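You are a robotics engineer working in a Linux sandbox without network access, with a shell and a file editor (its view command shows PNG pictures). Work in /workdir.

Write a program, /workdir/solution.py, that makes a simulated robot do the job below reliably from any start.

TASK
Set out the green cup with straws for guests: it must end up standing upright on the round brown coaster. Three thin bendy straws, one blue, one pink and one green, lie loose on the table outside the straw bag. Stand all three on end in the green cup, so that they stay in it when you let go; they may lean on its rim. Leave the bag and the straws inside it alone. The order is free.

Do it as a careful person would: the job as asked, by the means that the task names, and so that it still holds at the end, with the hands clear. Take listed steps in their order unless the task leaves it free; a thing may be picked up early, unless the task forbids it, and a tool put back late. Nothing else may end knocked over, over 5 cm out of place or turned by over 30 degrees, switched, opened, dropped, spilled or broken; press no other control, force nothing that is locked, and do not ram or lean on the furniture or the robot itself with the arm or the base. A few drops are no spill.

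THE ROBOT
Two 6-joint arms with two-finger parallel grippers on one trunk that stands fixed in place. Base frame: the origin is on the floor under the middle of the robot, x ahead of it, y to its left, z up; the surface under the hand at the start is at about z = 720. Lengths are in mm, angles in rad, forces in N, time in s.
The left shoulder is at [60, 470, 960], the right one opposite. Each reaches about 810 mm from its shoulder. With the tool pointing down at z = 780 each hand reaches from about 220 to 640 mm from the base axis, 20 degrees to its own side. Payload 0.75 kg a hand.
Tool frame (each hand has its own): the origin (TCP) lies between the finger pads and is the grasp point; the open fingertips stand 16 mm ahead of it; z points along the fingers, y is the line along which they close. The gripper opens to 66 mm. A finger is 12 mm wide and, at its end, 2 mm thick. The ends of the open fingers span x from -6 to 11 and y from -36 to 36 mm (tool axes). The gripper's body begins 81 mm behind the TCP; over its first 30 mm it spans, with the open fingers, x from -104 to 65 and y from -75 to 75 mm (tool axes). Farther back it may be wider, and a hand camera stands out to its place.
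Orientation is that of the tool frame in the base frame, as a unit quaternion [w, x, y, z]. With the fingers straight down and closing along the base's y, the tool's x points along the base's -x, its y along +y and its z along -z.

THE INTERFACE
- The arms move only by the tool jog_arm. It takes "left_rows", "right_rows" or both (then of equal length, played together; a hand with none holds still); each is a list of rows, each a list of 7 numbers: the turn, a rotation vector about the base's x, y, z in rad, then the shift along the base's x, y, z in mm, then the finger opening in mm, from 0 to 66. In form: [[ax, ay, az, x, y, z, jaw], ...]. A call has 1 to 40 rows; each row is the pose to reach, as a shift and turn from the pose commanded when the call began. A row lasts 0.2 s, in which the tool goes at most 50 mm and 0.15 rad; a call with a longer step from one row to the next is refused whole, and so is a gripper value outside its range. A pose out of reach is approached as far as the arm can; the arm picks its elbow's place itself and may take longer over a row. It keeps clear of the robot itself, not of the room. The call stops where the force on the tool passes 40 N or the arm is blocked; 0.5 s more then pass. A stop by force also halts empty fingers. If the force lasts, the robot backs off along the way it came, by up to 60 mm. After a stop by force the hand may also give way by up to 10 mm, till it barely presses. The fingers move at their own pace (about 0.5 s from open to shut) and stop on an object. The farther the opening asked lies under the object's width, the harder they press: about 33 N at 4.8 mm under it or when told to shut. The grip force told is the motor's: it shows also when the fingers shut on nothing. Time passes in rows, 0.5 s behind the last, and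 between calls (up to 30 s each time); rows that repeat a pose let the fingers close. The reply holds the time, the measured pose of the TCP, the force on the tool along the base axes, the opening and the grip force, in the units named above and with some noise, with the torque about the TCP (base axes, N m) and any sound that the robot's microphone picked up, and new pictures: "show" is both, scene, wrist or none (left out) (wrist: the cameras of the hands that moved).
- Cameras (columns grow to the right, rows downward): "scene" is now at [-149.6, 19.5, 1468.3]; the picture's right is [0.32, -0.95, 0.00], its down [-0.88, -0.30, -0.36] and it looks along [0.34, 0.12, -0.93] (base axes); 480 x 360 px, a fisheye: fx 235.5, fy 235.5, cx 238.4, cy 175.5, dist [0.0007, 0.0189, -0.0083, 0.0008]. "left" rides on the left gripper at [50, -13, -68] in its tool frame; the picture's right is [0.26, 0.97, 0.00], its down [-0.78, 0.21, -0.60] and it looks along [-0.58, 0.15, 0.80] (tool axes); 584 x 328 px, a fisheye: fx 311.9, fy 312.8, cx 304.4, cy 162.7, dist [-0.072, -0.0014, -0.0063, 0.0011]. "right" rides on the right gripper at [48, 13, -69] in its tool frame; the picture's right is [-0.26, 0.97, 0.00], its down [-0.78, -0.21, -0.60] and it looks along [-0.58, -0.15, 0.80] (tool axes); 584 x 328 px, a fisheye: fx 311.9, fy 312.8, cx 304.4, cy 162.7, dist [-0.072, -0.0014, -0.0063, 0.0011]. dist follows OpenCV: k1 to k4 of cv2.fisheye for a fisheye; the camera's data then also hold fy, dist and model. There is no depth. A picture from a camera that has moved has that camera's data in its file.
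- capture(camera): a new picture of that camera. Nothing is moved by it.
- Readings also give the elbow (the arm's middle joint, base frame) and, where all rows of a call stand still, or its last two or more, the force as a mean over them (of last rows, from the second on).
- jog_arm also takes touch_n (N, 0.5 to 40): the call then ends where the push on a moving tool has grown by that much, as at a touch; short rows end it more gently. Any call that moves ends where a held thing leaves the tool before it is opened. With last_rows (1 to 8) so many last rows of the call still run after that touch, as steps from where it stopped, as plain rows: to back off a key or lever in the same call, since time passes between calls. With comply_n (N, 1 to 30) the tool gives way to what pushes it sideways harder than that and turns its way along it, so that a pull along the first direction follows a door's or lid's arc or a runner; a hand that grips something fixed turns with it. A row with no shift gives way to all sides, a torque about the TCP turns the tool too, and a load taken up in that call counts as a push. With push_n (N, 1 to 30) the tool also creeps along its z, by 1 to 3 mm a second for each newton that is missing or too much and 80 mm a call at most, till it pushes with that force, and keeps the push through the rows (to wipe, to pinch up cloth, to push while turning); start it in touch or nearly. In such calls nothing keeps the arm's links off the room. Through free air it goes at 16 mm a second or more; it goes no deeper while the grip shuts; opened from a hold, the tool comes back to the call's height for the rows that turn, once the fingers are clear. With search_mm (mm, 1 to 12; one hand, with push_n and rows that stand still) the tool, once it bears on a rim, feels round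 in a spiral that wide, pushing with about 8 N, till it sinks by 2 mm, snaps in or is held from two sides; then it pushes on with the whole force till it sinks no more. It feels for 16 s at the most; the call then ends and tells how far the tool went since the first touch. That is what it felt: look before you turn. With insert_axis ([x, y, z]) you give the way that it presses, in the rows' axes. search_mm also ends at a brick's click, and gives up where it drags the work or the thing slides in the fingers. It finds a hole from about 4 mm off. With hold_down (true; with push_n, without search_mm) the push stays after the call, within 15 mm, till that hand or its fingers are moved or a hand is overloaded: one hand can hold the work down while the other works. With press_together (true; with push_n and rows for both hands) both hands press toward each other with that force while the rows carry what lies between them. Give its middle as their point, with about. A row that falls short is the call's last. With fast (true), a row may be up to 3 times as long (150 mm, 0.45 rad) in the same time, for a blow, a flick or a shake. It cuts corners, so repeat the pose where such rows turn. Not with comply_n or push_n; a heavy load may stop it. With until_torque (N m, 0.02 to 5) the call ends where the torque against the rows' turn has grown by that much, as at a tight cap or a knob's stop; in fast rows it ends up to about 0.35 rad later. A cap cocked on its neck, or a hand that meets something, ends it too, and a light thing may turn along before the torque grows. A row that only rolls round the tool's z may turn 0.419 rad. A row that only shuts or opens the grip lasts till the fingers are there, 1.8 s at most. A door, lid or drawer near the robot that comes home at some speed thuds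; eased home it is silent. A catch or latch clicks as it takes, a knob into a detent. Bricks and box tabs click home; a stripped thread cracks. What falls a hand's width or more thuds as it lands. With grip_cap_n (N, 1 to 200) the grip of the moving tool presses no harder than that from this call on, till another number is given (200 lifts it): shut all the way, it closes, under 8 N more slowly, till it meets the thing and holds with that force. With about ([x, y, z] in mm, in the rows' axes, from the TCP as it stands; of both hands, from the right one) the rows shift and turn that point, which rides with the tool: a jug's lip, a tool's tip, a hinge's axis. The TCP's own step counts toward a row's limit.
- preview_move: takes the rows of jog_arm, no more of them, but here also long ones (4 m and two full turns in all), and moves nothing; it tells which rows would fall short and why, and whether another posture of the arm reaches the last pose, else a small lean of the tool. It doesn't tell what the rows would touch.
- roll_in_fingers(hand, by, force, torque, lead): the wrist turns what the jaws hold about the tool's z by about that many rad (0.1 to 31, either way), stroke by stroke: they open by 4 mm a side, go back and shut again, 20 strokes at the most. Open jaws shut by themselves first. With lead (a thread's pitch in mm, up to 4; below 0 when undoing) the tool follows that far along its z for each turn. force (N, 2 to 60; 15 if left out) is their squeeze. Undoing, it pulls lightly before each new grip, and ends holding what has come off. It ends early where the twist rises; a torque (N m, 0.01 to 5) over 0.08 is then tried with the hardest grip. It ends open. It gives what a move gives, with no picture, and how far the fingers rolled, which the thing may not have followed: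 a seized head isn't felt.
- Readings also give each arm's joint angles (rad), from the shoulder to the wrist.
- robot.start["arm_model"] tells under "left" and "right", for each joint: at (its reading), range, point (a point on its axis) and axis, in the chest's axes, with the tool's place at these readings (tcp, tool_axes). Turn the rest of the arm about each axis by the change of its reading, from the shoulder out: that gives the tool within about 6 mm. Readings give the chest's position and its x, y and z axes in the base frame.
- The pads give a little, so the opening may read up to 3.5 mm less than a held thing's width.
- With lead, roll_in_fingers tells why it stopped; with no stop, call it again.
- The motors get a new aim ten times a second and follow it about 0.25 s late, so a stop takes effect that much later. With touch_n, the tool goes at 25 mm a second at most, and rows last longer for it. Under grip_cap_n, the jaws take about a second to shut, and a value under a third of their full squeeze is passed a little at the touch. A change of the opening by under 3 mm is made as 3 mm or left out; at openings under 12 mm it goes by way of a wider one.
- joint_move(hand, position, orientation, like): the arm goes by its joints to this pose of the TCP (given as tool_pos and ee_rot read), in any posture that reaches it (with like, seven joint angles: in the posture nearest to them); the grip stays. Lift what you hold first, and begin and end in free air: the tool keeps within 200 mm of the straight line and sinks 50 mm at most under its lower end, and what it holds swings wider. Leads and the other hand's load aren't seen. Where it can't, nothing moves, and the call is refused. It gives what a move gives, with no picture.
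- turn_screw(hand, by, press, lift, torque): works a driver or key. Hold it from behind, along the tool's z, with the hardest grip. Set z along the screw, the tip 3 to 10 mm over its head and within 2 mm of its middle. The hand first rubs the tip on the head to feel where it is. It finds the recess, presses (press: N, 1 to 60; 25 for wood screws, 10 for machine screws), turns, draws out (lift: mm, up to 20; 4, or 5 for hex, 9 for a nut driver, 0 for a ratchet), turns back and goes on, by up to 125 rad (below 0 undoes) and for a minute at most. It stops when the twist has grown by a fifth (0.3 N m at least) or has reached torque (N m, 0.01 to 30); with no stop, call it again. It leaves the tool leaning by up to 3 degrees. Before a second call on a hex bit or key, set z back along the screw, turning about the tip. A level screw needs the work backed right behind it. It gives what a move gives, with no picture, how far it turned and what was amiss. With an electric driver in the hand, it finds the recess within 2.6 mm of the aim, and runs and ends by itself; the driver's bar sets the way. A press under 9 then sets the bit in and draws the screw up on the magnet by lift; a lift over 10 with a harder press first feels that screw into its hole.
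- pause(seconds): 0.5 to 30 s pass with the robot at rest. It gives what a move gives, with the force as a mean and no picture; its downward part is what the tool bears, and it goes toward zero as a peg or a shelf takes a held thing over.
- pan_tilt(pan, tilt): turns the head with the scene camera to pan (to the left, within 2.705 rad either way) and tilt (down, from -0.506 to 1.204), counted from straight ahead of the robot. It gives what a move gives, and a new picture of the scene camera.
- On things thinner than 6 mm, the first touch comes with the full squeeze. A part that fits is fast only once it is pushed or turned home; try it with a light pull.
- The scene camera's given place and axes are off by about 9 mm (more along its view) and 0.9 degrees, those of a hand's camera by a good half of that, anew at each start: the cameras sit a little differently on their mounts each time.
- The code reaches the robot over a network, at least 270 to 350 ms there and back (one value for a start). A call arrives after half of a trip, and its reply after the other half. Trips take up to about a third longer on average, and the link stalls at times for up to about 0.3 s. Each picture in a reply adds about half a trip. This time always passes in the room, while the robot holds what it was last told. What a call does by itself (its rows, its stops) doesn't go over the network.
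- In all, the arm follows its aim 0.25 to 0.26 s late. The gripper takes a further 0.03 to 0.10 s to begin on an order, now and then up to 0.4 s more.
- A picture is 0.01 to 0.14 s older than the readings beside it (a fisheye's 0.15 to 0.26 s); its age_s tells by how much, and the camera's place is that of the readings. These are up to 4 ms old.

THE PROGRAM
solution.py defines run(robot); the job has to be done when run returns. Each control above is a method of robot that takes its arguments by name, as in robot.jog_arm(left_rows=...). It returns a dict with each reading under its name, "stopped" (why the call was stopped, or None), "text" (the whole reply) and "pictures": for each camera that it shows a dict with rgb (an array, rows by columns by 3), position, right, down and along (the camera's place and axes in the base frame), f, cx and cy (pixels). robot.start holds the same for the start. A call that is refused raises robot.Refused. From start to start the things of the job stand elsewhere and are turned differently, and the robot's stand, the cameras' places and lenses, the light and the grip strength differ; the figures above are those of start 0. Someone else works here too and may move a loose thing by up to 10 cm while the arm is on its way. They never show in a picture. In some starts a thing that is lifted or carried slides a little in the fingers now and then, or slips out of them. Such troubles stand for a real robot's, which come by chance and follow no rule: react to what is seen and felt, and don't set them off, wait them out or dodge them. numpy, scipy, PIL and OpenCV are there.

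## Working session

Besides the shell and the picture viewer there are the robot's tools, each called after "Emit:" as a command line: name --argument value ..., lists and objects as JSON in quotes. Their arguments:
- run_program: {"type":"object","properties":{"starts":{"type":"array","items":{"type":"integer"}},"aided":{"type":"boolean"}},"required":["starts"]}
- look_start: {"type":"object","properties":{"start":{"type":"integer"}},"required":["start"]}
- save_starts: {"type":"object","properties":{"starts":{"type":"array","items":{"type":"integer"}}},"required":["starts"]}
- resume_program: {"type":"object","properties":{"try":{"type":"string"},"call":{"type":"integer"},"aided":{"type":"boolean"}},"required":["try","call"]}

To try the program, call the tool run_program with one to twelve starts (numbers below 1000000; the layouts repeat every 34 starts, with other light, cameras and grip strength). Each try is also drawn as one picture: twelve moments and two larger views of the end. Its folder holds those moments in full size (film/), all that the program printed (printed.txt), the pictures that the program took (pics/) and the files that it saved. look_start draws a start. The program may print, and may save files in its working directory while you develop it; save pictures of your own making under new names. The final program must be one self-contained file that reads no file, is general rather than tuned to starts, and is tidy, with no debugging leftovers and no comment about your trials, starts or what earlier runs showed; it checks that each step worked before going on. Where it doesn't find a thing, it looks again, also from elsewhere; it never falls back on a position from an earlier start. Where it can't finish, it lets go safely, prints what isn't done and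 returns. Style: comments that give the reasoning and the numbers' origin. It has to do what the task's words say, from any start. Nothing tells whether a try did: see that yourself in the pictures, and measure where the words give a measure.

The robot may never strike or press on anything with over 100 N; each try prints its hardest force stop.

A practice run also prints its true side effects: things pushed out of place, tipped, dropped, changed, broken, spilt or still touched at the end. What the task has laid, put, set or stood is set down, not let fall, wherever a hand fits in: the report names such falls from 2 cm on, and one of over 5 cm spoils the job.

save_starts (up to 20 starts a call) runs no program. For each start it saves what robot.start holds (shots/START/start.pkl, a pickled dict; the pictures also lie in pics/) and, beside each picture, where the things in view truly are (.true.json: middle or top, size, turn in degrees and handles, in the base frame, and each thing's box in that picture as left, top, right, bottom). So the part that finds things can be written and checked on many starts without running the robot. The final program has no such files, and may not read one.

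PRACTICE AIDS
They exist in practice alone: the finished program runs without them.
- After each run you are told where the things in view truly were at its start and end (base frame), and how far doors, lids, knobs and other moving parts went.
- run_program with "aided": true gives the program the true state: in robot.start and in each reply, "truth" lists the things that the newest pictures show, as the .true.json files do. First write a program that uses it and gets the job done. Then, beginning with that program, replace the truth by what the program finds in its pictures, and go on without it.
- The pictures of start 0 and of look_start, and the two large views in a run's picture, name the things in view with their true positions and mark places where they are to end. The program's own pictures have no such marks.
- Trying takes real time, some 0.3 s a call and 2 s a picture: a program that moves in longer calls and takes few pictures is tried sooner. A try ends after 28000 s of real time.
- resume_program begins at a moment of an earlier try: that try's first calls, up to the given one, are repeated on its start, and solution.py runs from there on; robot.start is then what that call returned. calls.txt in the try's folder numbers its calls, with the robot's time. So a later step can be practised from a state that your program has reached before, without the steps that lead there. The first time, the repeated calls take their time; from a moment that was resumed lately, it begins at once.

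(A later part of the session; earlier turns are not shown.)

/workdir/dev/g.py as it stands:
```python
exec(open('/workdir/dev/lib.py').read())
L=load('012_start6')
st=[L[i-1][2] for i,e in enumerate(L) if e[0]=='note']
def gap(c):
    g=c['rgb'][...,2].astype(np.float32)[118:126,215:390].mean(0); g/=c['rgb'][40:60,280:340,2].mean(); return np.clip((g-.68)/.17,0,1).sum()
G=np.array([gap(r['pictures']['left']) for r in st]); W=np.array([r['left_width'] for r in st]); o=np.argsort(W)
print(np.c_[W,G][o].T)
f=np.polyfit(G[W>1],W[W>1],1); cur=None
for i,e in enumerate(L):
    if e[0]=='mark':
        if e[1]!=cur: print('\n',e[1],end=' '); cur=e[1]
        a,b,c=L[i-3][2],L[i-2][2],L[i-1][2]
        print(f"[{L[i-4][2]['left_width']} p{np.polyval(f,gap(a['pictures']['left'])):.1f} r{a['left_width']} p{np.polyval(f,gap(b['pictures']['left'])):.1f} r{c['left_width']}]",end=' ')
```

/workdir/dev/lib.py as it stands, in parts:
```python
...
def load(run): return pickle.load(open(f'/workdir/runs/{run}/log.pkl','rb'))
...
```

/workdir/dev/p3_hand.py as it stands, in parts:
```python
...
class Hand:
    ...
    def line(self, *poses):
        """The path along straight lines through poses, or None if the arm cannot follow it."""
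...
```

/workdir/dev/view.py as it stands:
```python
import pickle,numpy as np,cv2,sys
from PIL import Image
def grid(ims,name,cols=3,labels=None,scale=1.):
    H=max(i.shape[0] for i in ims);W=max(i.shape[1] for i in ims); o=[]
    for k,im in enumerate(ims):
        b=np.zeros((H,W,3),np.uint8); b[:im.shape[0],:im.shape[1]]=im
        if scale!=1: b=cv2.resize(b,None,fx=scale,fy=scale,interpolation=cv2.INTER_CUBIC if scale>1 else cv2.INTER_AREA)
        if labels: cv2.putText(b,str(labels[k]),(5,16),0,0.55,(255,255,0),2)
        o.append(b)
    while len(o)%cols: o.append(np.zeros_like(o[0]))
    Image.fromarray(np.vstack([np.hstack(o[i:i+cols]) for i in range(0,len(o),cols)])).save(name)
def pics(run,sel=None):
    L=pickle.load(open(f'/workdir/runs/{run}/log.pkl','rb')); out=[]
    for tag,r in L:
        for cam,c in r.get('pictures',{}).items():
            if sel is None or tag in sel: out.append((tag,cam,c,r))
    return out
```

```bash
cd /workdir/dev; cat > q.py <<'E'
exec(open('lib.py').read())
L=load('007_start2')
for i,(n,k,r) in enumerate(L):
    if n=='jog_arm' and 'grip_cap_n' in k:
        print(i,k['grip_cap_n']); print(r['text']); print(list(r.keys())); break
print(L[0][2].keys())
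print(L[0][2].get('text'))
for t in json.load(open('/workdir/shots/2/pics/000_scene.true.json'))['things']:
    if 'straw' in t['name']: print(t)
E
python q.py
```

```text
64 20.0
t: 144.6
left_tool_pos: [687.6, 193.9, 816.7]
left_ee_rot: [-0.02, 0.943, -0.024, 0.332]
left_contact_force: [-14.5, 7.8, 2.7]
left_mean force: [-14.07, 7.66, 3.96]
left_moment: [-0.05, -0.17, -0.1]
left_width: 5.2
left_grasp_force: 20.3
left_joint angles: [0.51, 1.037, 0.0, 0.834, -0.508, 0.73, -2.396]
left_elbow: [312.0, 329.0, 1061.0]
right_tool_pos: [281.3, -429.7, 1031.0]
right_ee_rot: [-0.034, 0.027, 0.999, 0.014]
right_contact_force: [4.3, 0.8, -0.5]
right_mean force: [4.24, 1.2, -0.19]
right_moment: [-0.04, -0.06, 0.0]
right_width: 66.1
right_grasp_force: 0.1
right_joint angles: [0.145, -0.398, 0.0, 2.068, 0.04, 1.534, 0.194]
right_elbow: [-1.0, -479.0, 1260.2]
left joints allow a turn about the tool's z of: [0.524, -5.411]
chest position: [0.0, 0.1, 960.0]
chest axes: [[1.0, 0.0, 0.0], [0.0, 1.0, 0.0], [0.0, 0.0, 1.0]]
head pan, tilt: [0.0, 0.902]
['stopped', 'text', 't', 'left_tool_pos', 'left_ee_rot', 'left_contact_force', 'left_mean force', 'left_moment', 'left_width', 'left_grasp_force', 'left_joint angles', 'left_elbow', 'right_tool_pos', 'right_ee_rot', 'right_contact_force', 'right_mean force', 'right_moment', 'right_width', 'right_grasp_force', 'right_joint angles', 'right_elbow', "left joints allow a turn about the tool's z of", 'chest position', 'chest axes', 'head pan, tilt', 'pictures']
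dict_keys(['stopped', 'text', 't', 'left_tool_pos', 'left_ee_rot', 'left_contact_force', 'left_moment', 'left_width', 'left_grasp_force', 'left_joint angles', 'left_elbow', 'right_tool_pos', 'right_ee_rot', 'right_contact_force', 'right_moment', 'right_width', 'right_grasp_force', 'right_joint angles', 'right_elbow', 'chest position', 'chest axes', 'head pan, tilt', 'pictures', 'arm_model'])
t: 0.0
left_tool_pos: [434.4, 281.5, 1012.2]
left_ee_rot: [-0.004, 0.002, 1.0, 0.003]
left_contact_force: [-0.2, 0.7, -0.1]
left_moment: [-0.01, 0.03, -0.01]
left_width: 66.1
left_grasp_force: 0.1
left_joint angles: [0.466, 0.216, 0.0, 1.449, -0.002, 1.487, 0.464]
left_elbow: [169.9, 415.2, 1240.1]
right_tool_pos: [339.1, -101.7, 994.8]
right_ee_rot: [-0.004, -0.001, 1.0, -0.004]
right_contact_force: [0.1, -0.4, -0.6]
right_moment: [0.05, 0.0, 0.01]
right_width: 66.1
right_grasp_force: 0.0
right_joint angles: [0.923, 0.375, 0.0, 1.272, 0.0, 1.506, 0.92]
right_elbow: [160.0, -338.0, 1217.0]
chest position: [0.0, 0.1, 960.0]
chest axes: [[1.0, -0.0002, 0.0], [0.0002, 1.0, 0.0], [0.0, 0.0, 1.0]]
head pan, tilt: [0.225, 1.14]
{'name': 'green straw cup', 'centre': [678.0, 142.0, 772.0], 'size': [91.0, 103.0, 103.0], 'yaw': 141.0, 'tilt': 0, 'foot_top_z': [720.0, 823.0], 'box': [241, 57, 262, 86]}
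{'name': 'short bendy straw', 'centre': [386.0, 235.0, 723.0], 'size': [197.0, 6.0, 6.0], 'yaw': 69.0, 'tilt': 0, 'foot_top_z': [721.0, 726.0], 'box': [194, 114, 235, 138]}
{'name': 'short bendy straw', 'centre': [341.0, 38.0, 723.0], 'size': [197.0, 6.0, 6.0], 'yaw': 50.0, 'tilt': 0, 'foot_top_z': [721.0, 726.0], 'box': [245, 126, 279, 163]}
{'name': 'short bendy straw', 'centre': [292.0, -140.0, 723.0], 'size': [197.0, 6.0, 6.0], 'yaw': -90.0, 'tilt': 0, 'foot_top_z': [721.0, 726.0], 'box': [279, 159, 331, 171]}
{'name': 'straw bag', 'centre': [654.0, 382.0, 731.0], 'corners': [[820.0, 447.0, 725.0], [484.0, 462.0, 726.0], [484.0, 317.0, 726.0], [820.0, 302.0, 724.0]], 'top_z': 746.0, 'box': [172, 55, 225, 105]}
```

```bash
cd /workdir/dev; python g.py | cut -c1-900; cat ../runs/007_start6/printed.txt | grep -i width; cat ../runs/007_start2/printed.txt | grep -i width; cat ../runs/006_start*/printed.txt | grep -i width
cat > e5.py <<'E'
import time,random,pickle
def run(robot):
    sg=1; out=[]
    def jaw(a,dz=0,n=1,**k): return robot.jog_arm(left_rows=[[0,0,0,0,0,dz,a]]*n,right_rows=[[0,0,0,0,0,dz,a]]*n,**k)
    r=robot.preview_move(left_rows=[[0,0,0,0,0,0,66]]); print(r)
    quick='left_width' in r
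    def rd(r): return (r['t'],r['left_width'],r['left_grasp_force'],r['right_width'],r['right_grasp_force'])
    for cap,a,b in ((1,40,0),(2,40,0),(3,40,0),(5,40,0),(7,40,0),(10,66,0),(3,40,4.5),(1,40,4.5)):
        for k in range(10):
            r0=jaw(a,n=3,grip_cap_n=200); sg=-sg
            s=[rd(r0),rd(jaw(b,dz=3*sg,grip_cap_n=cap))]
            time.sleep(0.04*k)
            for i in range(8 if quick else 4):
                s.append(rd(robot.preview_move(left_rows=[[0,0,0,0,0,0,b]]) if quick else robot.pause(seconds=0.5)))
            out.append(((cap,a,b),s))
    pickle.dump(out,open('out.pkl','wb'))
E
cp e5.py ../solution.py
```

```text
[[ 0.    3.    6.    6.8   8.1   9.4  13.   13.7  19.8 ]
 [46.8  31.34 40.5  43.39 46.66 49.84 58.31 60.09 74.34]]

 (200, 9.5, 5.5) [10.0 p6.0 r6.0 p5.9 r6.0] [10.0 p4.6 r4.8 p4.6 r4.8] [9.8 p5.1 r5.2 p5.1 r5.2] [10.1 p6.1 r6.0 p6.0 r6.0] [10.0 p6.0 r6.0 p5.9 r6.0] [9.9 p6.0 r5.9 p6.0 r5.9] [9.8 p5.2 r5.2 p5.1 r5.2] [10.1 p6.6 r6.4 p6.6 r6.4] [8.8 p5.4 r5.5 p5.4 r5.5] [8.8 p5.5 r5.6 p5.5 r5.6] [9.1 p5.0 r5.1 p5.0 r5.1] [10.1 p4.9 r5.1 p5.0 r5.1] [10.1 p6.1 r6.1 p6.1 r6.1] [10.1 p5.0 r5.1 p5.1 r5.1] 
 (200, 30, 5.5) [30.2 p6.3 r6.2 p6.4 r6.2] [30.2 p6.6 r6.5 p6.7 r6.5] [30.6 p4.8 r4.9 p4.8 r4.9] [29.9 p5.9 r5.9 p6.0 r5.9] [29.9 p5.7 r5.9 p5.7 r5.9] [29.8 p5.5 r5.5 p5.5 r5.5] [30.6 p4.8 r4.9 p4.9 r4.9] [30.0 p6.1 r6.0 p6.1 r6.0] 
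 (16, 10, 5.5) [10.0 p11.1 r5.5 p5.3 r5.5] [10.4 p4.6 r4.8 p4.6 r4.8] [9.8 p12.3 r7.4 p7.9 r4.8] [9.6 p7.5 r7.0 p7.5 r7.0] [10.0 p8.5 r8.1 p11.3 r6.1] [10.1 p8.8 r5.5 p5.3 r5.3] [10.3 p9.0 r11.4 p7.6 r7.2] [10.1 p9.6 r6.5 p6.7 r6.5] [10.5 p4.8 r4.9 p4.9 r4.9] [10.0 p8.2 r9.4 p5.3 r5.5] 
 (3, 10, 5.5) [10.4 p4.7 r4.9 p4.7 r4.9] [9.8 p5.5 r5.5 p5.5 r5.5] [9.1 p4.5 r4.7 p4.6 r4.7] [9.4 p5.4 r5.5 p5.4 r5.5] [10.4 p4.6 r4.8 p4.6 r4.8] [9.6 p6.4 r6.2 p6.5 r6.2] [10.3 p4.3 r4.5 p4.3 r4.5] [9.2 p4.6 r4.7 p4.5 r4.7] 
 (3, 12, 0) [11.7 p6.8 r0.0 p7.2 r0.0] [12.0 p3.7 r0.4 p3.5 r0.4] [12.3 p7.7 r0.0 p8.0 r0.0] [12.0 p3.6 r0.3 p3.6 r0.3] [12.2 p2.6 r0.9 p2.6 r0.9] [12.0 p4.7 r0.0 p4.7 r0.0] 
 (200, 34, 30) [34.1 p30.6 r30.0 p30.6 r30.0] [34.1 p30.6 r30.0 p30.6 r30.0] [34.1 p30.6 r30.0 p30.6 r30.0] [34.1 p30.7 r30.0 p30.7 r30.0] [34.1 p30.6 r30.0 p30.7 r30.0] [34.1 p30.7 r30.0 p30.6 r30.0] 
97 width 4.3 0.4
99 width lifted 4.2 0.0
119 width 4.9 0.6
122 width lifted 4.0 0.0
138 width 4.5 0.1
140 width lifted 4.5 0.0
102 width 4.6 4.8
104 width lifted 4.6 4.9
138 width 4.6 5.2
141 width lifted 4.6 5.0
174 width 5.5 5.8
177 width lifted 4.9 4.3
102 width 21.5 4.5
105 width lifted 4.1 0.0
120 width 21.8 6.2
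123 width lifted 4.1 0.1
141 width 17.7 4.7
144 width lifted 3.8 0.0
94 width 17.0 3.7
97 width lifted 4.0 0.0
117 width 21.8 7.5
120 width lifted 3.2 0.0
136 width 14.2 4.2
139 width lifted 4.0 0.0
```

Emit:
run_program --starts '[6]' --aided true

```text
start 6: the program ran to its end; ended at 706 s after 481 calls; force stops 0; side effects: none; picture: runs/013_start6/film.png
truly, at the start (base frame, mm): green straw cup middle [609.0, 166.0, 772.0], turned -102.0 degrees; coaster middle [492.0, -28.0, 723.0], turned -47.0 degrees; short bendy straw middle [365.0, 156.0, 723.0], turned -72.0 degrees; short bendy straw middle [321.0, -25.0, 723.0], turned -4.0 degrees; short bendy straw middle [294.0, -190.0, 723.0], turned -90.0 degrees; near loop of the green cup middle [574.0, 206.0, 793.0], turned to 0.0 degrees (shut 0.0, open 160.0); tumbler middle [544.0, -300.0, 766.0], turned -90.0 degrees; tumbler middle [654.0, -290.0, 766.0], turned -90.0 degrees; straw bag middle [704.0, 332.0, 731.0]
truly, at the end (base frame, mm): green straw cup middle [609.0, 166.0, 772.0], turned -102.0 degrees; coaster middle [492.0, -28.0, 723.0], turned -47.0 degrees; short bendy straw middle [365.0, 156.0, 723.0], turned -72.0 degrees; short bendy straw middle [321.0, -25.0, 723.0], turned -4.0 degrees; short bendy straw middle [294.0, -190.0, 723.0], turned -90.0 degrees; near loop of the green cup middle [574.0, 206.0, 793.0], turned to 0.0 degrees (shut 0.0, open 160.0); tumbler middle [544.0, -300.0, 766.0], turned -90.0 degrees; tumbler middle [654.0, -290.0, 766.0], turned -90.0 degrees; straw bag middle [704.0, 332.0, 731.0]
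truly, parts that move: near loop of the green cup turns from 0 (shut) to 160 (open) degrees: 0 at the start, 0 to 0 on the way, 0 at the end
{'stopped': None, 'text': 'every row is in reach', 'every row is in reach': '', 'truth': [{'name': 'green straw cup', 'centre': [609.0, 166.0, 772.0], 'size': [91.0, 103.0, 103.0], 'yaw': -102.0, 'tilt': 0, 'foot_top_z': [720.0, 823.0]}, {'name': 'coaster', 'centre': [492.0, -28.0, 723.0], 'size': [100.0, 100.0, 6.0], 'yaw': -47.0, 'tilt': 0, 'foot_top_z': [720.0, 726.0]}, {'name': 'short bendy straw', 'centre': [365.0, 156.0, 723.0], 'size': [197.0, 6.0, 6.0], 'yaw': -72.0, 'tilt': 0, 'foot_top_z': [721.0, 726.0]}, {'name': 'short bendy straw', 'centre': [321.0, -25.0, 723.0], 'size': [197.0, 6.0, 6.0], 'yaw': -4.0, 'tilt': 0, 'foot_top_z': [721.0, 726.0]}, {'name': 'short bendy straw', 'centre': [294.0, -190.0, 723.0], 'size': [197.0, 6.0, 6.0], 'yaw': -90.0, 'tilt': 0, 'foot_top_z': [721.0, 726.0]}, {'name': 'near loop of the green cup', 'centre': [574.0, 206.0, 793.0], 'moves': 'turns', 'axis': [0.83, 0.56, 0.0], 'pivot': [574.0, 206.0, 808.0], 'now': 0.0, 'shut_open': [0.0, 160.0]}, {'name': 'tumbler', 'centre': [544.0, -300.0, 766.0], 'size': [80.0, 78.0, 92.0], 'yaw': -90.0, 'tilt': 0, 'foot_top_z': [720.0, 812.0]}, {'name': 'tumbler', 'centre': [654.0, -290.0, 766.0], 'size': [80.0, 78.0, 92.0], 'yaw': -90.0, 'tilt': 0, 'foot_top_z': [720.0, 812.0]}, {'name': 'straw bag', 'centre': [704.0, 332.0, 731.0], 'corners': [[870.0, 397.0, 725.0], [534.0, 412.0, 726.0], [534.0, 267.0, 726.0], [870.0, 252.0, 724.0]], 'top_z': 746.0}], 'pictures': {}}
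```

```bash
cd /workdir/dev; cat > q.py <<'E'
import pickle,numpy as np
O=pickle.load(open('../runs/013_start6/out.pkl','rb'))
cur=None
for cfg,s in O:
    if cfg!=cur: print(cfg); cur=cfg
    t0=s[0][0]
    print('   L',s[0][1],*[f'{t-t0:.1f}:{a}/{f}' for t,a,f,b,g in s[1:]],'  R',s[0][3],*[f'{b}/{g}' for t,a,f,b,g in s[1:]])
E
python q.py
```

```text
(1, 40, 0)
   L 40.0 1.7:21.1/0.1 3.1:0.3/0.0 4.4:0.3/0.0 5.8:0.3/0.0 7.1:0.3/0.1   R 40.0 21.1/0.0 0.3/0.0 0.3/0.0 0.3/0.0 0.3/0.0
   L 40.2 1.7:21.3/0.0 3.1:0.0/25.8 4.5:0.0/25.5 5.8:0.0/25.8 7.2:0.0/25.7   R 40.3 22.4/0.0 0.0/16.1 0.0/14.5 0.0/15.3 0.0/14.8
   L 40.0 1.2:30.0/0.1 2.6:8.1/0.1 3.9:0.3/0.0 5.3:0.3/0.0 6.6:0.3/0.0   R 40.0 30.0/0.0 8.1/0.0 0.3/0.0 0.3/0.1 0.3/0.1
   L 40.2 2.1:15.3/0.1 3.6:0.0/25.7 4.9:0.0/25.6 6.3:0.0/25.9 7.6:0.0/25.2   R 40.2 16.2/0.0 0.0/15.4 0.0/14.7 0.0/14.9 0.0/15.2
   L 40.0 1.5:24.1/0.0 3.2:0.3/0.0 4.5:0.3/0.2 5.9:0.3/0.0 7.3:0.3/0.0   R 40.0 24.1/0.1 0.3/0.0 0.3/0.0 0.3/0.1 0.3/0.1
   L 40.3 1.1:30.3/0.0 2.6:3.0/0.1 4.0:0.0/26.3 5.3:0.0/25.8 6.7:0.0/25.6   R 40.2 31.3/0.0 5.9/0.1 0.0/15.0 0.0/15.2 0.0/15.2
   L 40.0 1.6:24.1/0.0 3.4:0.3/0.1 4.8:0.3/0.0 6.1:0.3/0.0 7.4:0.3/0.1   R 40.0 24.1/0.1 0.3/0.0 0.3/0.0 0.3/0.2 0.3/0.0
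   L 40.3 1.1:30.3/0.0 2.7:1.4/0.1 4.1:0.0/25.5 5.4:0.0/26.2 6.8:0.0/25.7   R 40.3 30.3/0.1 1.3/0.0 0.0/25.8 0.0/25.5 0.0/26.1
   L 40.0 1.5:24.1/0.1 3.2:0.3/0.0 4.6:0.3/0.2 5.9:0.3/0.0 7.2:0.3/0.1   R 40.0 24.1/0.1 0.3/0.1 0.3/0.0 0.3/0.1 0.3/0.0
   L 40.2 1.5:24.3/0.0 3.2:0.0/25.7 4.7:0.0/25.8 6.0:0.0/25.4 7.3:0.0/25.6   R 40.2 24.3/0.0 0.0/26.0 0.0/25.4 0.0/25.8 0.0/25.9
(2, 40, 0)
   L 40.0 1.6:24.1/0.0 3.0:0.3/0.0 4.4:0.3/0.0 5.8:0.3/0.1 7.1:0.3/0.0   R 40.0 25.0/0.1 0.0/18.3 0.0/18.4 0.0/18.0 0.0/19.0
   L 40.2 1.5:24.3/0.0 2.9:0.0/25.6 4.3:0.0/26.1 5.6:0.0/25.5 7.0:0.0/25.9   R 40.0 24.1/0.1 0.3/0.0 0.3/0.0 0.3/0.1 0.3/0.1
   L 40.0 1.5:28.2/0.2 2.9:3.8/0.1 4.3:0.3/0.1 5.6:0.3/0.1 6.9:0.3/0.1   R 40.2 22.4/0.0 0.0/25.7 0.0/26.6 0.0/26.4 0.0/26.4
   L 40.2 1.6:24.3/0.1 3.0:0.0/25.9 4.3:0.0/25.6 5.6:0.0/26.1 7.0:0.0/26.0   R 40.0 24.1/0.0 0.3/0.1 0.3/0.0 0.3/0.1 0.3/0.0
   L 40.0 1.8:21.1/0.1 3.3:0.3/0.2 4.6:0.3/0.0 6.1:0.3/0.0 7.5:0.3/0.0   R 40.2 21.3/0.0 0.0/26.2 0.0/25.7 0.0/25.8 0.0/26.0
   L 40.3 1.8:21.3/0.0 3.4:0.0/25.5 4.7:0.0/26.0 6.1:0.0/25.7 7.4:0.0/25.7   R 40.0 21.1/0.0 0.3/0.0 0.3/0.0 0.3/0.1 0.3/0.1
   L 40.0 1.7:21.1/0.1 3.3:0.3/0.0 4.7:0.3/0.0 6.0:0.3/0.0 7.3:0.3/0.0   R 40.2 21.3/0.1 0.0/26.5 0.0/25.7 0.0/25.8 0.0/25.9
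   L 40.2 1.1:30.3/0.0 2.8:1.2/0.1 4.1:0.0/26.0 5.4:0.0/26.2 6.8:0.0/26.1   R 40.0 31.2/0.0 0.0/16.5 0.0/16.9 0.0/16.3 0.0/16.7
   L 40.0 1.6:24.1/0.0 3.2:0.3/0.1 4.6:0.3/0.1 6.0:0.3/0.1 7.4:0.3/0.1   R 40.0 24.1/0.1 0.3/0.1 0.3/0.1 0.3/0.0 0.3/0.0
   L 40.3 2.2:15.3/0.0 3.9:0.0/25.5 5.2:0.0/25.6 6.5:0.0/26.1 7.9:0.0/25.8   R 40.3 15.3/0.1 0.0/25.8 0.0/25.8 0.0/26.0 0.0/26.1
(3, 40, 0)
   L 40.0 1.6:22.1/0.1 2.9:0.0/18.1 4.3:0.0/17.4 5.6:0.0/17.9 7.0:0.0/17.9   R 40.0 24.1/0.1 0.3/0.0 0.3/0.1 0.3/0.0 0.3/0.1
   L 40.0 1.1:30.0/0.2 2.5:8.1/0.1 3.8:0.3/0.0 5.1:0.3/0.0 6.5:0.3/0.0   R 40.3 30.3/0.1 8.7/0.0 0.0/26.4 0.0/25.5 0.0/25.6
   L 40.2 1.6:24.3/0.1 3.1:0.0/26.2 4.4:0.0/25.7 5.7:0.0/25.6 7.0:0.0/25.9   R 40.0 24.1/0.1 0.3/0.0 0.3/0.0 0.3/0.0 0.3/0.2
   L 40.0 1.7:21.1/0.1 3.3:0.3/0.0 4.6:0.3/0.1 6.0:0.3/0.0 7.4:0.3/0.0   R 40.3 21.3/0.1 0.0/26.1 0.0/25.6 0.0/26.1 0.0/25.8
   L 40.3 1.5:23.5/0.0 3.1:0.0/25.7 4.4:0.0/25.6 5.7:0.0/26.1 7.1:0.0/25.5   R 40.0 23.3/0.0 0.3/0.0 0.3/0.1 0.3/0.0 0.3/0.1
   L 40.0 1.7:21.1/0.0 3.2:0.3/0.2 4.6:0.3/0.0 6.0:0.3/0.2 7.3:0.3/0.1   R 40.3 21.3/0.0 0.0/25.5 0.0/26.1 0.0/25.8 0.0/25.8
   L 40.3 1.6:24.3/0.0 3.1:0.0/26.0 4.5:0.0/25.8 5.8:0.0/25.9 7.1:0.0/25.3   R 40.0 24.1/0.0 0.3/0.0 0.3/0.0 0.3/0.1 0.3/0.1
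   L 40.0 1.1:30.0/0.1 2.8:0.3/0.1 4.1:0.3/0.0 5.5:0.3/0.0 6.9:0.3/0.1   R 40.2 31.3/0.1 4.5/0.1 0.0/15.6 0.0/15.2 0.0/14.8
   L 40.2 1.3:28.3/0.0 2.9:0.0/14.1 4.2:0.0/14.5 5.6:0.0/14.5 6.9:0.0/14.3   R 40.0 27.0/0.0 0.3/0.1 0.3/0.0 0.3/0.2 0.3/0.1
   L 40.0 1.5:24.1/0.0 3.3:0.3/0.0 4.7:0.3/0.0 6.0:0.3/0.1 7.4:0.3/0.0   R 40.2 22.5/0.0 0.0/15.0 0.0/14.7 0.0/15.0 0.0/15.1
(5, 40, 0)
   L 40.2 1.6:24.3/0.0 3.0:0.0/26.0 4.4:0.0/25.7 5.7:0.0/25.4 7.1:0.0/26.0   R 40.0 24.1/0.2 0.3/0.0 0.3/0.0 0.3/0.0 0.3/0.0
   L 40.0 1.8:21.1/0.1 3.1:0.3/0.0 4.5:0.3/0.0 5.9:0.3/0.0 7.2:0.3/0.0   R 40.3 21.3/0.1 0.0/25.5 0.0/26.0 0.0/25.7 0.0/25.5
   L 40.2 1.1:30.3/0.0 2.6:8.6/0.1 3.9:0.0/25.0 5.3:0.0/26.2 6.6:0.0/26.3   R 40.0 30.0/0.1 8.1/0.0 0.3/0.0 0.3/0.0 0.3/0.2
   L 40.0 1.5:22.8/0.0 3.0:0.0/17.0 4.3:0.0/17.6 5.8:0.0/17.4 7.2:0.0/17.4   R 40.2 23.5/0.0 0.0/7.9 0.0/8.2 0.0/8.0 0.0/8.4
   L 40.0 1.5:24.1/0.1 3.2:0.3/0.0 4.5:0.3/0.2 5.8:0.3/0.0 7.2:0.3/0.1   R 40.0 24.1/0.1 0.3/0.1 0.3/0.1 0.3/0.0 0.3/0.0
   L 40.2 1.5:24.3/0.0 3.0:0.0/25.9 4.4:0.0/25.6 5.8:0.0/25.8 7.1:0.0/25.5   R 40.2 24.3/0.1 0.0/25.4 0.0/26.0 0.0/25.6 0.0/25.9
   L 40.0 1.6:22.5/0.1 3.1:0.0/14.4 4.5:0.0/14.7 5.9:0.0/14.6 7.3:0.0/14.6   R 40.0 22.5/0.2 0.0/14.5 0.0/14.3 0.0/13.9 0.0/14.8
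   L 40.0 1.4:26.1/0.1 3.1:0.3/0.1 4.4:0.3/0.1 5.7:0.3/0.0 7.0:0.3/0.1   R 40.0 26.1/0.1 0.3/0.1 0.3/0.1 0.3/0.2 0.3/0.0
   L 40.2 1.5:24.3/0.0 3.2:0.0/25.7 4.6:0.0/25.7 6.0:0.0/25.9 7.3:0.0/25.8   R 40.3 24.3/0.1 0.0/25.9 0.0/25.7 0.0/25.7 0.0/25.1
   L 40.0 1.1:30.2/0.0 2.8:0.3/0.0 4.1:0.3/0.1 5.5:0.3/0.1 6.8:0.3/0.1   R 40.0 30.2/0.0 0.3/0.0 0.3/0.0 0.3/0.1 0.3/0.1
(7, 40, 0)
   L 40.2 1.5:23.5/0.0 2.8:0.0/25.5 4.2:0.0/25.9 5.6:0.0/25.9 6.9:0.0/25.5   R 40.2 23.5/0.0 0.0/26.2 0.0/25.8 0.0/25.6 0.0/25.9
   L 40.0 1.7:21.1/0.0 3.1:0.3/0.0 4.4:0.3/0.1 5.7:0.3/0.1 7.1:0.3/0.0   R 40.0 22.1/0.1 0.0/17.8 0.0/17.4 0.0/17.7 0.0/16.6
   L 40.2 1.7:22.4/0.1 3.1:0.0/12.8 4.5:0.0/13.6 5.8:0.0/13.7 7.2:0.0/13.1   R 40.0 21.1/0.1 0.3/0.1 0.3/0.0 0.3/0.0 0.3/0.1
   L 40.0 1.2:28.1/0.0 2.7:4.3/0.0 4.0:0.0/17.8 5.3:0.0/17.3 6.6:0.0/17.7   R 40.2 29.2/0.0 6.8/0.1 0.0/1.8 0.0/1.9 0.0/1.6
   L 40.0 1.6:22.2/0.1 3.1:0.0/16.2 4.4:0.0/16.0 5.7:0.0/16.2 7.1:0.0/16.2   R 40.0 25.0/0.0 0.0/18.3 0.0/18.2 0.0/18.1 0.0/18.2
   L 40.0 1.5:22.5/0.1 3.2:0.0/17.6 4.5:0.0/17.6 5.9:0.0/17.2 7.2:0.0/17.2   R 40.0 25.0/0.1 0.0/18.6 0.0/18.4 0.0/18.6 0.0/18.0
   L 40.0 1.6:22.8/0.0 3.2:0.0/16.3 4.6:0.0/15.8 5.9:0.0/16.3 7.3:0.0/16.5   R 40.0 24.1/0.1 0.3/0.2 0.3/0.0 0.3/0.2 0.3/0.0
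   L 40.0 2.4:8.6/0.1 4.1:0.3/0.0 5.4:0.3/0.1 6.7:0.3/0.0 8.1:0.3/0.0   R 40.3 9.0/0.0 0.0/25.9 0.0/26.2 0.0/25.5 0.0/25.7
   L 40.3 1.6:22.5/0.1 3.2:0.0/14.3 4.6:0.0/14.6 5.9:0.0/15.3 7.2:0.0/14.9   R 40.0 22.4/0.1 0.0/16.4 0.0/17.2 0.0/16.2 0.0/16.5
   L 40.0 1.7:24.1/0.1 3.5:0.3/0.0 4.8:0.3/0.1 6.2:0.3/0.1 7.5:0.3/0.2   R 40.0 24.1/0.0 0.3/0.0 0.3/0.2 0.3/0.0 0.3/0.0
(10, 66, 0)
   L 66.0 1.6:49.1/0.0 3.0:28.2/0.1 4.3:5.6/0.0 5.7:0.0/17.4 7.1:0.0/17.0   R 65.5 47.7/0.1 26.9/0.1 1.4/0.1 0.0/0.0 0.0/0.1
   L 66.0 1.6:51.0/0.1 2.9:30.2/0.0 4.3:8.2/0.0 5.7:0.5/0.1 7.0:0.5/0.0   R 65.7 48.1/0.0 29.1/0.2 2.2/0.1 0.3/0.0 0.3/0.1
   L 66.0 1.6:48.4/0.1 3.0:27.4/0.1 4.4:1.7/0.1 5.8:0.0/26.0 7.1:0.0/25.9   R 65.7 50.6/0.0 29.6/0.1 7.4/0.1 0.0/0.1 0.0/0.1
   L 66.0 1.2:54.1/0.1 2.6:33.1/0.1 4.0:12.2/0.1 5.3:0.8/0.1 6.7:0.8/0.1   R 65.7 53.7/0.0 32.8/0.1 12.0/0.1 0.0/0.1 0.0/0.1
   L 66.0 1.2:54.2/0.0 2.6:30.6/0.1 4.0:12.3/0.0 5.3:0.0/25.8 6.7:0.0/26.0   R 65.7 53.7/0.1 30.2/0.2 11.8/0.1 0.0/0.1 0.0/0.1
   L 66.0 1.2:54.1/0.2 2.7:30.3/0.0 4.1:12.2/0.1 5.5:0.8/0.1 6.8:0.8/0.1   R 66.0 54.3/0.0 30.6/0.0 12.3/0.0 0.0/25.8 0.0/25.5
   L 65.7 1.9:42.6/0.0 3.5:18.9/0.1 4.8:0.0/24.0 6.1:0.0/23.7 7.5:0.0/23.8   R 66.0 42.2/0.0 18.5/0.1 0.0/25.5 0.0/25.6 0.0/25.7
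   L 66.0 1.6:48.2/0.1 3.2:24.2/0.1 4.6:0.0/25.9 5.9:0.0/25.5 7.3:0.0/25.8   R 65.7 48.8/0.1 25.0/0.0 0.0/21.9 0.0/22.0 0.0/22.3
   L 66.0 1.7:49.1/0.1 3.3:25.1/0.2 4.6:0.0/8.9 6.0:0.0/17.5 7.4:0.0/16.6   R 66.0 48.8/0.1 24.6/0.1 0.0/21.3 0.0/26.2 0.0/25.8
   L 65.5 1.7:48.8/0.0 3.3:24.6/0.0 4.7:0.0/25.6 6.1:0.0/25.3 7.4:0.0/26.4   R 65.5 47.7/0.1 23.7/0.0 0.0/0.0 0.0/0.2 0.0/0.0
(3, 40, 4.5)
   L 40.0 1.6:24.1/0.2 2.9:1.4/1.6 4.2:4.5/0.1 5.6:4.5/0.1 6.9:4.5/0.0   R 40.0 24.1/0.0 3.6/1.7 4.5/0.1 4.5/0.1 4.5/0.0
   L 39.5 1.1:29.8/0.1 2.5:5.3/0.1 3.9:4.8/0.1 5.2:4.8/0.0 6.6:4.8/0.0   R 39.5 27.6/0.1 2.7/0.2 5.5/0.1 5.5/0.1 5.5/0.0
   L 39.8 1.6:23.9/0.0 3.0:4.0/0.1 4.4:4.0/0.0 5.7:4.0/0.0 7.1:4.0/0.0   R 40.6 24.4/0.0 4.4/0.0 4.4/0.1 4.4/0.1 4.4/0.0
   L 40.0 1.8:21.1/0.1 3.3:4.5/0.0 4.7:4.5/0.1 6.0:4.5/0.0 7.3:4.5/0.0   R 40.4 19.6/0.0 5.1/0.1 5.1/0.1 5.1/0.1 5.1/0.1
   L 39.6 1.8:20.5/0.1 3.3:4.0/0.1 4.6:4.0/0.0 6.0:4.0/0.1 7.3:4.0/0.1   R 40.0 21.1/0.2 5.1/0.1 5.1/0.1 5.1/0.0 5.1/0.0
   L 40.0 1.1:30.0/0.1 2.6:1.3/0.1 4.0:4.5/0.1 5.3:4.5/0.1 6.7:4.5/0.2   R 40.0 31.2/0.1 4.5/0.0 4.5/0.0 4.5/0.0 4.5/0.1
   L 39.5 1.0:29.6/0.0 2.6:0.0/0.1 3.9:4.0/0.0 5.3:4.0/0.1 6.6:4.0/0.1   R 39.6 29.6/0.1 0.0/0.1 4.0/0.2 4.0/0.0 4.0/0.0
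   L 40.0 1.6:24.1/0.1 3.2:4.5/0.1 4.6:4.5/0.0 5.9:4.5/0.0 7.3:4.5/0.1   R 40.0 22.4/0.1 4.7/0.1 4.7/0.1 4.7/0.0 4.7/0.1
   L 39.5 1.6:23.7/0.1 3.3:4.0/0.0 4.7:4.0/0.0 6.1:4.0/0.1 7.4:4.0/0.1   R 39.6 23.7/0.1 4.0/0.1 4.0/0.0 4.0/0.1 4.0/0.1
   L 40.0 1.7:21.1/0.0 3.4:4.5/0.0 4.7:4.5/0.0 6.1:4.5/0.0 7.4:4.5/0.1   R 40.0 21.1/0.2 4.5/0.2 4.5/0.1 4.5/0.0 4.5/0.0
(1, 40, 4.5)
   L 39.6 1.6:23.7/0.1 2.9:4.0/0.1 4.2:4.0/0.0 5.6:4.0/0.1 6.9:4.0/0.2   R 39.5 23.7/0.1 3.9/0.0 4.0/0.0 4.0/0.1 4.0/0.1
   L 40.0 1.5:24.1/0.1 3.0:4.5/0.0 4.3:4.5/0.1 5.8:4.5/0.1 7.1:4.5/0.1   R 40.0 24.1/0.0 4.5/0.0 4.5/0.1 4.5/0.0 4.5/0.1
   L 39.6 1.6:23.7/0.1 3.0:0.0/0.0 4.4:4.0/0.2 5.7:4.0/0.1 7.1:4.0/0.0   R 39.6 23.7/0.0 4.0/0.0 4.0/0.0 4.0/0.0 4.0/0.1
   L 40.0 1.7:21.1/0.0 3.2:4.5/0.1 4.6:4.5/0.1 6.0:4.5/0.1 7.3:4.5/0.1   R 40.0 21.1/0.1 4.5/0.1 4.5/0.1 4.5/0.0 4.5/0.1
   L 39.5 1.1:29.6/0.0 2.6:7.2/0.1 3.9:4.0/0.1 5.2:4.0/0.1 6.6:4.0/0.0   R 39.5 29.6/0.1 7.2/0.0 4.0/0.0 4.0/0.1 4.0/0.0
   L 40.0 1.6:24.1/0.1 3.2:4.5/0.1 4.6:4.5/0.1 6.0:4.5/0.1 7.4:4.5/0.0   R 40.0 25.0/0.0 4.2/0.0 4.2/0.1 4.2/0.1 4.2/0.1
   L 39.6 1.6:23.7/0.1 3.2:4.0/0.1 4.5:4.0/0.0 5.9:4.0/0.0 7.2:4.0/0.1   R 40.0 24.1/0.0 3.5/0.1 3.5/0.0 3.5/0.0 3.5/0.1
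   L 40.0 1.6:24.1/0.0 3.2:4.5/0.1 4.5:4.5/0.1 5.9:4.5/0.1 7.2:4.5/0.1   R 39.5 23.7/0.1 4.0/0.1 4.0/0.1 4.0/0.0 4.0/0.0
   L 39.6 1.1:30.6/0.1 2.9:4.0/1.6 4.2:4.9/0.2 5.5:4.9/0.1 6.9:4.9/0.0   R 40.0 30.0/0.1 0.3/0.0 4.5/0.1 4.5/0.1 4.5/0.1
   L 39.9 1.5:24.1/0.0 3.2:4.0/0.1 4.6:4.0/0.0 5.9:4.0/0.0 7.2:4.0/0.0   R 39.5 21.8/0.1 5.2/0.0 5.2/0.0 5.2/0.1 5.2/0.0
```

```bash
cd /workdir/dev; cat > e6.py <<'E'
import time,random,pickle
def run(robot):
    random.seed(1); out=[]
    def jaw(a,b,n=1,**k): return robot.jog_arm(left_rows=[[0,0,0,0,0,0,a]]*n,right_rows=[[0,0,0,0,0,0,b]]*n,**k)
    def rd(r): return (r['t'],r['left_width'],r['left_grasp_force'],r['right_width'],r['right_grasp_force'])
    for k in range(220):
        jaw(30,30)
        d=random.choice([3.0,3.2,3.5,4,4.3,5,6,7,8,10,12,15]); c=random.uniform(4.6,5.6)
        r0=jaw(c+d,c+d)
        exact=k%2
        a,b=(r0['left_width']-d,r0['right_width']-d) if exact else (c,c)
        r1=jaw(a,b); 
        out.append((d,c,exact,a,b,rd(r0),rd(r1)))
    pickle.dump(out,open('out.pkl','wb'))
E
cp e6.py ../solution.py
```

```text
(no output)
```

Emit:
run_program --starts '[6]' --aided true

```text
start 6: the program ran to its end; ended at 857 s after 660 calls; force stops 0; side effects: none; picture: runs/014_start6/film.png
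truly, at the start (base frame, mm): green straw cup middle [609.0, 166.0, 772.0], turned -102.0 degrees; coaster middle [492.0, -28.0, 723.0], turned -47.0 degrees; short bendy straw middle [365.0, 156.0, 723.0], turned -72.0 degrees; short bendy straw middle [321.0, -25.0, 723.0], turned -4.0 degrees; short bendy straw middle [294.0, -190.0, 723.0], turned -90.0 degrees; near loop of the green cup middle [574.0, 206.0, 793.0], turned to 0.0 degrees (shut 0.0, open 160.0); tumbler middle [544.0, -300.0, 766.0], turned -90.0 degrees; tumbler middle [654.0, -290.0, 766.0], turned -90.0 degrees; straw bag middle [704.0, 332.0, 731.0]
truly, at the end (base frame, mm): green straw cup middle [609.0, 166.0, 772.0], turned -102.0 degrees; coaster middle [492.0, -28.0, 723.0], turned -47.0 degrees; short bendy straw middle [365.0, 156.0, 723.0], turned -72.0 degrees; short bendy straw middle [321.0, -25.0, 723.0], turned -4.0 degrees; short bendy straw middle [294.0, -190.0, 723.0], turned -90.0 degrees; near loop of the green cup middle [574.0, 206.0, 793.0], turned to 0.0 degrees (shut 0.0, open 160.0); tumbler middle [544.0, -300.0, 766.0], turned -90.0 degrees; tumbler middle [654.0, -290.0, 766.0], turned -90.0 degrees; straw bag middle [704.0, 332.0, 731.0]
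truly, parts that move: near loop of the green cup turns from 0 (shut) to 160 (open) degrees: 0 at the start, 0 to 0 on the way, 0 at the end
```

```bash
cd /workdir/dev; cat > q.py <<'E'
import pickle,numpy as np
O=pickle.load(open('../runs/014_start6/out.pkl','rb'))
for d in sorted({o[0] for o in O}):
  for ex in (0,1):
    print(d,ex,*[f"[{r0[1]}-{r0[1]-a:.1f}={r1[1]} {r0[1]-r1[1]:.1f},{r0[3]-r1[3]:.1f} t{r1[0]-r0[0]:.1f}]" for dd,c,e,a,b,r0,r1 in O if dd==d and e==ex][:7])
E
python q.py
```

```text
3.0 0 [8.2-3.2=4.3 3.9,3.0 t1.6] [8.8-3.7=5.5 3.3,3.5 t1.3] [7.4-2.3=4.7 2.7,2.9 t1.6] [7.2-2.2=4.2 3.0,2.0 t1.6] [8.7-3.6=4.9 3.8,4.0 t1.6] [8.1-2.7=5.9 2.2,2.4 t1.5] [8.1-3.0=4.2 3.9,3.8 t1.6]
3.0 1 [8.2-3.0=4.3 3.9,3.0 t1.3] [7.4-3.0=4.7 2.7,3.1 t1.5] [8.2-3.0=4.3 3.9,3.2 t1.6] [7.4-3.0=4.7 2.7,2.3 t1.5] [8.8-3.0=5.9 2.9,3.3 t1.6] [7.3-3.0=3.9 3.4,2.8 t1.5] [8.3-3.0=4.5 3.8,2.5 t1.5]
3.2 0 [8.6-3.1=5.1 3.5,4.7 t1.6] [7.4-2.6=4.5 2.9,3.9 t1.3] [7.9-2.6=5.9 2.0,2.1 t1.5] [9.4-4.0=4.7 4.7,1.9 t1.4] [7.0-2.2=4.2 2.8,3.0 t1.6] [9.1-3.5=5.1 4.0,3.8 t1.6] [9.0-3.6=5.9 3.1,2.3 t1.5]
3.2 1 [7.8-3.2=5.5 2.3,2.6 t1.3] [9.1-3.2=4.9 4.2,3.8 t1.6] [9.0-3.2=5.9 3.1,3.5 t1.5] [7.7-3.2=5.5 2.2,2.3 t1.7] [7.8-3.2=5.6 2.2,3.4 t1.6] [9.2-3.2=6.4 2.8,3.7 t1.5] [8.8-3.2=5.2 3.6,2.3 t1.6]
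3.5 0 [8.1-2.9=4.9 3.2,3.2 t1.5] [7.9-2.8=5.7 2.2,2.2 t1.4] [8.8-3.7=5.2 3.6,3.5 t1.2] [9.1-3.8=6.2 2.9,2.2 t1.6] [7.5-2.9=4.5 3.0,3.6 t1.5] [8.5-3.7=4.9 3.6,4.3 t1.5] [9.2-4.0=5.9 3.3,5.1 t1.5]
3.5 1 [9.4-3.5=6.5 2.9,2.8 t1.3] [8.5-3.5=5.9 2.6,2.8 t1.5] [8.2-3.5=4.3 3.9,3.0 t1.6] [9.2-3.5=5.9 3.3,4.3 t1.5]
4 0 [9.1-4.4=4.2 4.9,4.3 t1.7] [8.6-3.3=5.1 3.5,2.9 t1.7] [10.1-4.6=5.9 4.2,4.1 t1.4] [8.7-3.8=5.2 3.5,4.3 t1.3] [9.9-4.3=5.9 4.0,4.9 t1.7] [9.4-4.5=4.2 5.2,3.5 t1.2] [8.8-4.1=5.5 3.3,2.5 t1.3]
4 1 [8.7-4.0=4.3 4.4,4.9 t1.2] [10.1-4.0=6.2 3.9,4.2 t1.4] [9.4-4.0=4.7 4.7,3.7 t1.2] [8.7-4.0=5.5 3.2,3.2 t1.6] [8.5-4.0=4.7 3.8,3.7 t1.5] [8.6-4.0=4.9 3.7,4.7 t1.2]
4.3 0 [9.5-4.2=4.3 5.2,3.6 t1.5] [10.1-4.8=5.9 4.2,3.1 t1.3] [9.8-5.2=4.9 4.9,3.2 t1.5] [8.5-3.8=4.7 3.8,5.5 t1.5] [9.4-4.7=4.9 4.5,3.9 t1.4] [8.8-3.5=5.5 3.3,3.9 t1.3] [9.2-3.9=5.2 4.0,3.7 t1.6]
4.3 1 [9.6-4.3=5.1 4.5,3.9 t1.3] [9.5-4.3=4.7 4.8,4.1 t1.4] [8.5-4.3=4.7 3.8,5.0 t1.7] [9.9-4.3=5.6 4.3,4.0 t1.5] [10.1-4.3=5.7 4.4,5.0 t1.2] [8.8-4.3=5.5 3.3,3.6 t1.6] [9.0-4.3=3.9 5.1,4.9 t1.7]
5 0 [9.8-4.8=5.5 4.3,4.3 t1.3] [10.3-5.0=4.5 5.8,4.3 t1.5] [9.1-4.4=4.2 4.9,5.0 t1.4] [9.8-4.6=4.9 4.9,5.5 t1.2] [10.5-5.0=4.9 5.6,4.8 t1.4] [10.7-5.5=5.5 5.2,5.9 t1.5] [8.8-4.1=5.5 3.3,5.4 t1.3]
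5 1 [9.8-5.0=5.1 4.7,5.6 t1.5] [10.0-5.0=5.7 4.3,4.3 t1.2] [10.0-5.0=4.2 5.8,5.6 t1.3] [10.5-5.0=4.9 5.6,4.1 t1.2] [9.8-5.0=5.5 4.3,5.6 t1.5] [10.3-5.0=4.5 5.8,5.4 t1.3] [10.3-5.0=4.5 5.8,5.7 t1.2]
6 0 [11.3-6.3=4.7 6.6,5.2 t1.0] [11.3-6.0=4.7 6.6,6.3 t1.2] [10.9-5.6=5.9 5.0,6.2 t1.4] [11.4-6.2=4.9 6.5,6.5 t1.3] [10.7-6.0=5.2 5.5,5.1 t1.2] [10.4-5.7=4.8 5.6,5.4 t1.1] [12.0-6.5=5.9 6.1,6.1 t1.3]
6 1 [11.7-6.0=5.3 6.4,6.8 t1.4] [11.4-6.0=4.9 6.5,5.1 t1.2] [11.4-6.0=4.9 6.5,6.5 t1.2] [10.9-6.0=5.9 5.0,5.0 t1.3] [10.5-6.0=4.9 5.6,6.9 t1.3] [11.6-6.0=5.3 6.3,6.5 t1.3] [10.7-6.0=5.2 5.5,5.5 t1.3]
7 0 [12.3-6.9=4.8 7.5,7.7 t1.4] [12.3-6.8=4.5 7.8,5.9 t1.3] [12.1-6.7=6.2 5.9,7.0 t1.3] [12.3-7.0=4.5 7.8,5.9 t1.3] [12.3-7.0=4.5 7.8,6.1 t1.3] [12.3-7.0=4.5 7.8,7.2 t1.2] [11.6-7.0=5.1 6.5,6.7 t1.1]
7 1 [11.8-7.0=5.6 6.2,7.6 t1.0] [12.1-7.0=4.2 7.9,7.8 t1.1] [11.6-7.0=5.2 6.4,6.3 t1.3] [12.0-7.0=4.2 7.8,7.8 t1.3] [12.0-7.0=5.7 6.3,6.1 t1.4] [11.6-7.0=5.1 6.5,7.9 t1.3] [12.3-7.0=4.5 7.8,7.9 t1.3]
8 0 [13.7-8.2=5.5 8.2,8.6 t1.2] [13.0-7.6=6.0 7.0,8.6 t1.2] [13.7-8.2=5.5 8.2,8.6 t1.2] [12.7-7.8=5.6 7.1,7.0 t1.3] [13.7-8.1=5.5 8.2,8.2 t1.3] [12.7-7.5=5.6 7.1,8.9 t1.2] [12.7-7.9=5.6 7.1,7.2 t1.2]
8 1 [12.7-8.0=5.3 7.4,8.9 t1.2] [12.6-8.0=5.3 7.3,8.8 t1.1] [13.3-8.0=4.7 8.6,8.0 t1.3] [13.3-8.0=4.4 8.9,7.2 t1.0] [12.3-8.0=4.8 7.5,7.0 t1.3] [13.3-8.0=4.3 9.0,7.3 t1.2] [13.4-8.0=4.8 8.6,8.9 t1.2]
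10 0 [14.7-9.5=5.5 9.2,10.8 t1.3] [15.9-10.5=5.5 10.4,10.6 t1.0] [14.8-10.0=5.5 9.3,10.7 t1.2] [15.6-10.2=5.3 10.3,10.4 t1.3] [15.3-9.9=4.8 10.5,8.8 t1.3] [15.3-10.2=4.5 10.8,10.9 t1.3] [14.7-9.7=5.5 9.2,10.8 t1.0]
10 1 [14.6-10.0=5.2 9.4,9.3 t1.2] [15.9-10.0=5.6 10.3,10.1 t1.2] [15.3-10.0=4.9 10.4,9.3 t1.3] [14.8-10.0=5.6 9.2,9.0 t1.3] [15.2-10.0=4.4 10.8,10.7 t1.0] [15.7-10.0=5.5 10.2,10.8 t1.2] [15.1-10.0=4.2 10.9,10.4 t1.2]
12 0 [17.3-12.2=4.7 12.6,12.9 t1.4] [16.9-12.1=5.9 11.0,11.1 t1.4] [17.2-12.2=4.2 13.0,12.5 t1.0] [17.2-11.8=6.4 10.8,12.5 t1.3] [16.6-11.6=5.5 11.1,11.2 t1.3] [17.2-12.4=4.5 12.7,11.6 t1.2]
12 1 [16.9-12.0=5.9 11.0,13.0 t1.2] [17.0-12.0=4.2 12.8,11.5 t1.5] [17.2-12.0=4.3 12.9,11.0 t1.3] [16.9-12.0=5.9 11.0,12.5 t1.3] [17.0-12.0=4.2 12.8,11.7 t1.2] [17.0-12.0=6.0 11.0,11.6 t1.3] [17.2-12.0=4.3 12.9,11.6 t1.2]
15 0 [20.2-14.8=6.1 14.1,15.3 t1.2] [21.1-15.5=6.0 15.1,14.0 t1.2] [20.5-15.3=5.1 15.4,14.0 t1.3] [19.9-14.8=5.9 14.0,15.7 t1.3] [19.5-14.8=4.9 14.6,14.3 t1.4] [19.8-14.7=5.7 14.1,14.0 t1.2]
15 1 [20.5-15.0=4.9 15.6,14.1 t1.3] [20.9-15.0=5.7 15.2,15.8 t1.5] [20.5-15.0=4.9 15.6,15.6 t1.2] [20.2-15.0=4.3 15.9,14.4 t1.2] [20.2-15.0=4.4 15.8,14.2 t1.2] [19.6-15.0=5.2 14.4,14.3 t1.2] [20.8-15.0=5.6 15.2,15.6 t1.2]
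```

```bash
cd /workdir/dev; cat > q.py <<'E'
import pickle,numpy as np,cv2
O=pickle.load(open('../runs/014_start6/out.pkl','rb'))
D=np.array([(r0[1+2*h],(a,b)[h],r1[1+2*h],c+d,h,r1[0]-r0[0]) for d,c,e,a,b,r0,r1 in O for h in (0,1)])
def plot(x,y,col,W=700,H=450):
    im=np.full((H,W,3),255,np.uint8); x0,x1,y0,y1=x.min()-.1,x.max()+.1,y.min()-.1,y.max()+.1
    X=lambda v:int((v-x0)/(x1-x0)*(W-1)); Y=lambda v:int((y1-v)/(y1-y0)*(H-1))
    for v in range(int(x0),int(x1)+1): cv2.line(im,(X(v),0),(X(v),H),(220,)*3); cv2.putText(im,str(v),(X(v),H-3),0,.4,(0,0,0))
    for v in range(int(y0),int(y1)+1): cv2.line(im,(0,Y(v)),(W,Y(v)),(220,)*3); cv2.putText(im,str(v),(2,Y(v)),0,.4,(0,0,0))
    for a,b,c in zip(x,y,col): cv2.circle(im,(X(a),Y(b)),2,(255,0,0) if c else (0,0,255),-1)
    return im
w0,c,w1,c0,h,t=D.T
cv2.imwrite('../m0.png',np.vstack([np.hstack([plot(w0,w1-c,h),plot(c,w1,h)]),np.hstack([plot(w0,w1,h),plot(c0,w0-c0,h)])]))
E
python q.py
```

```text
(no output)
```

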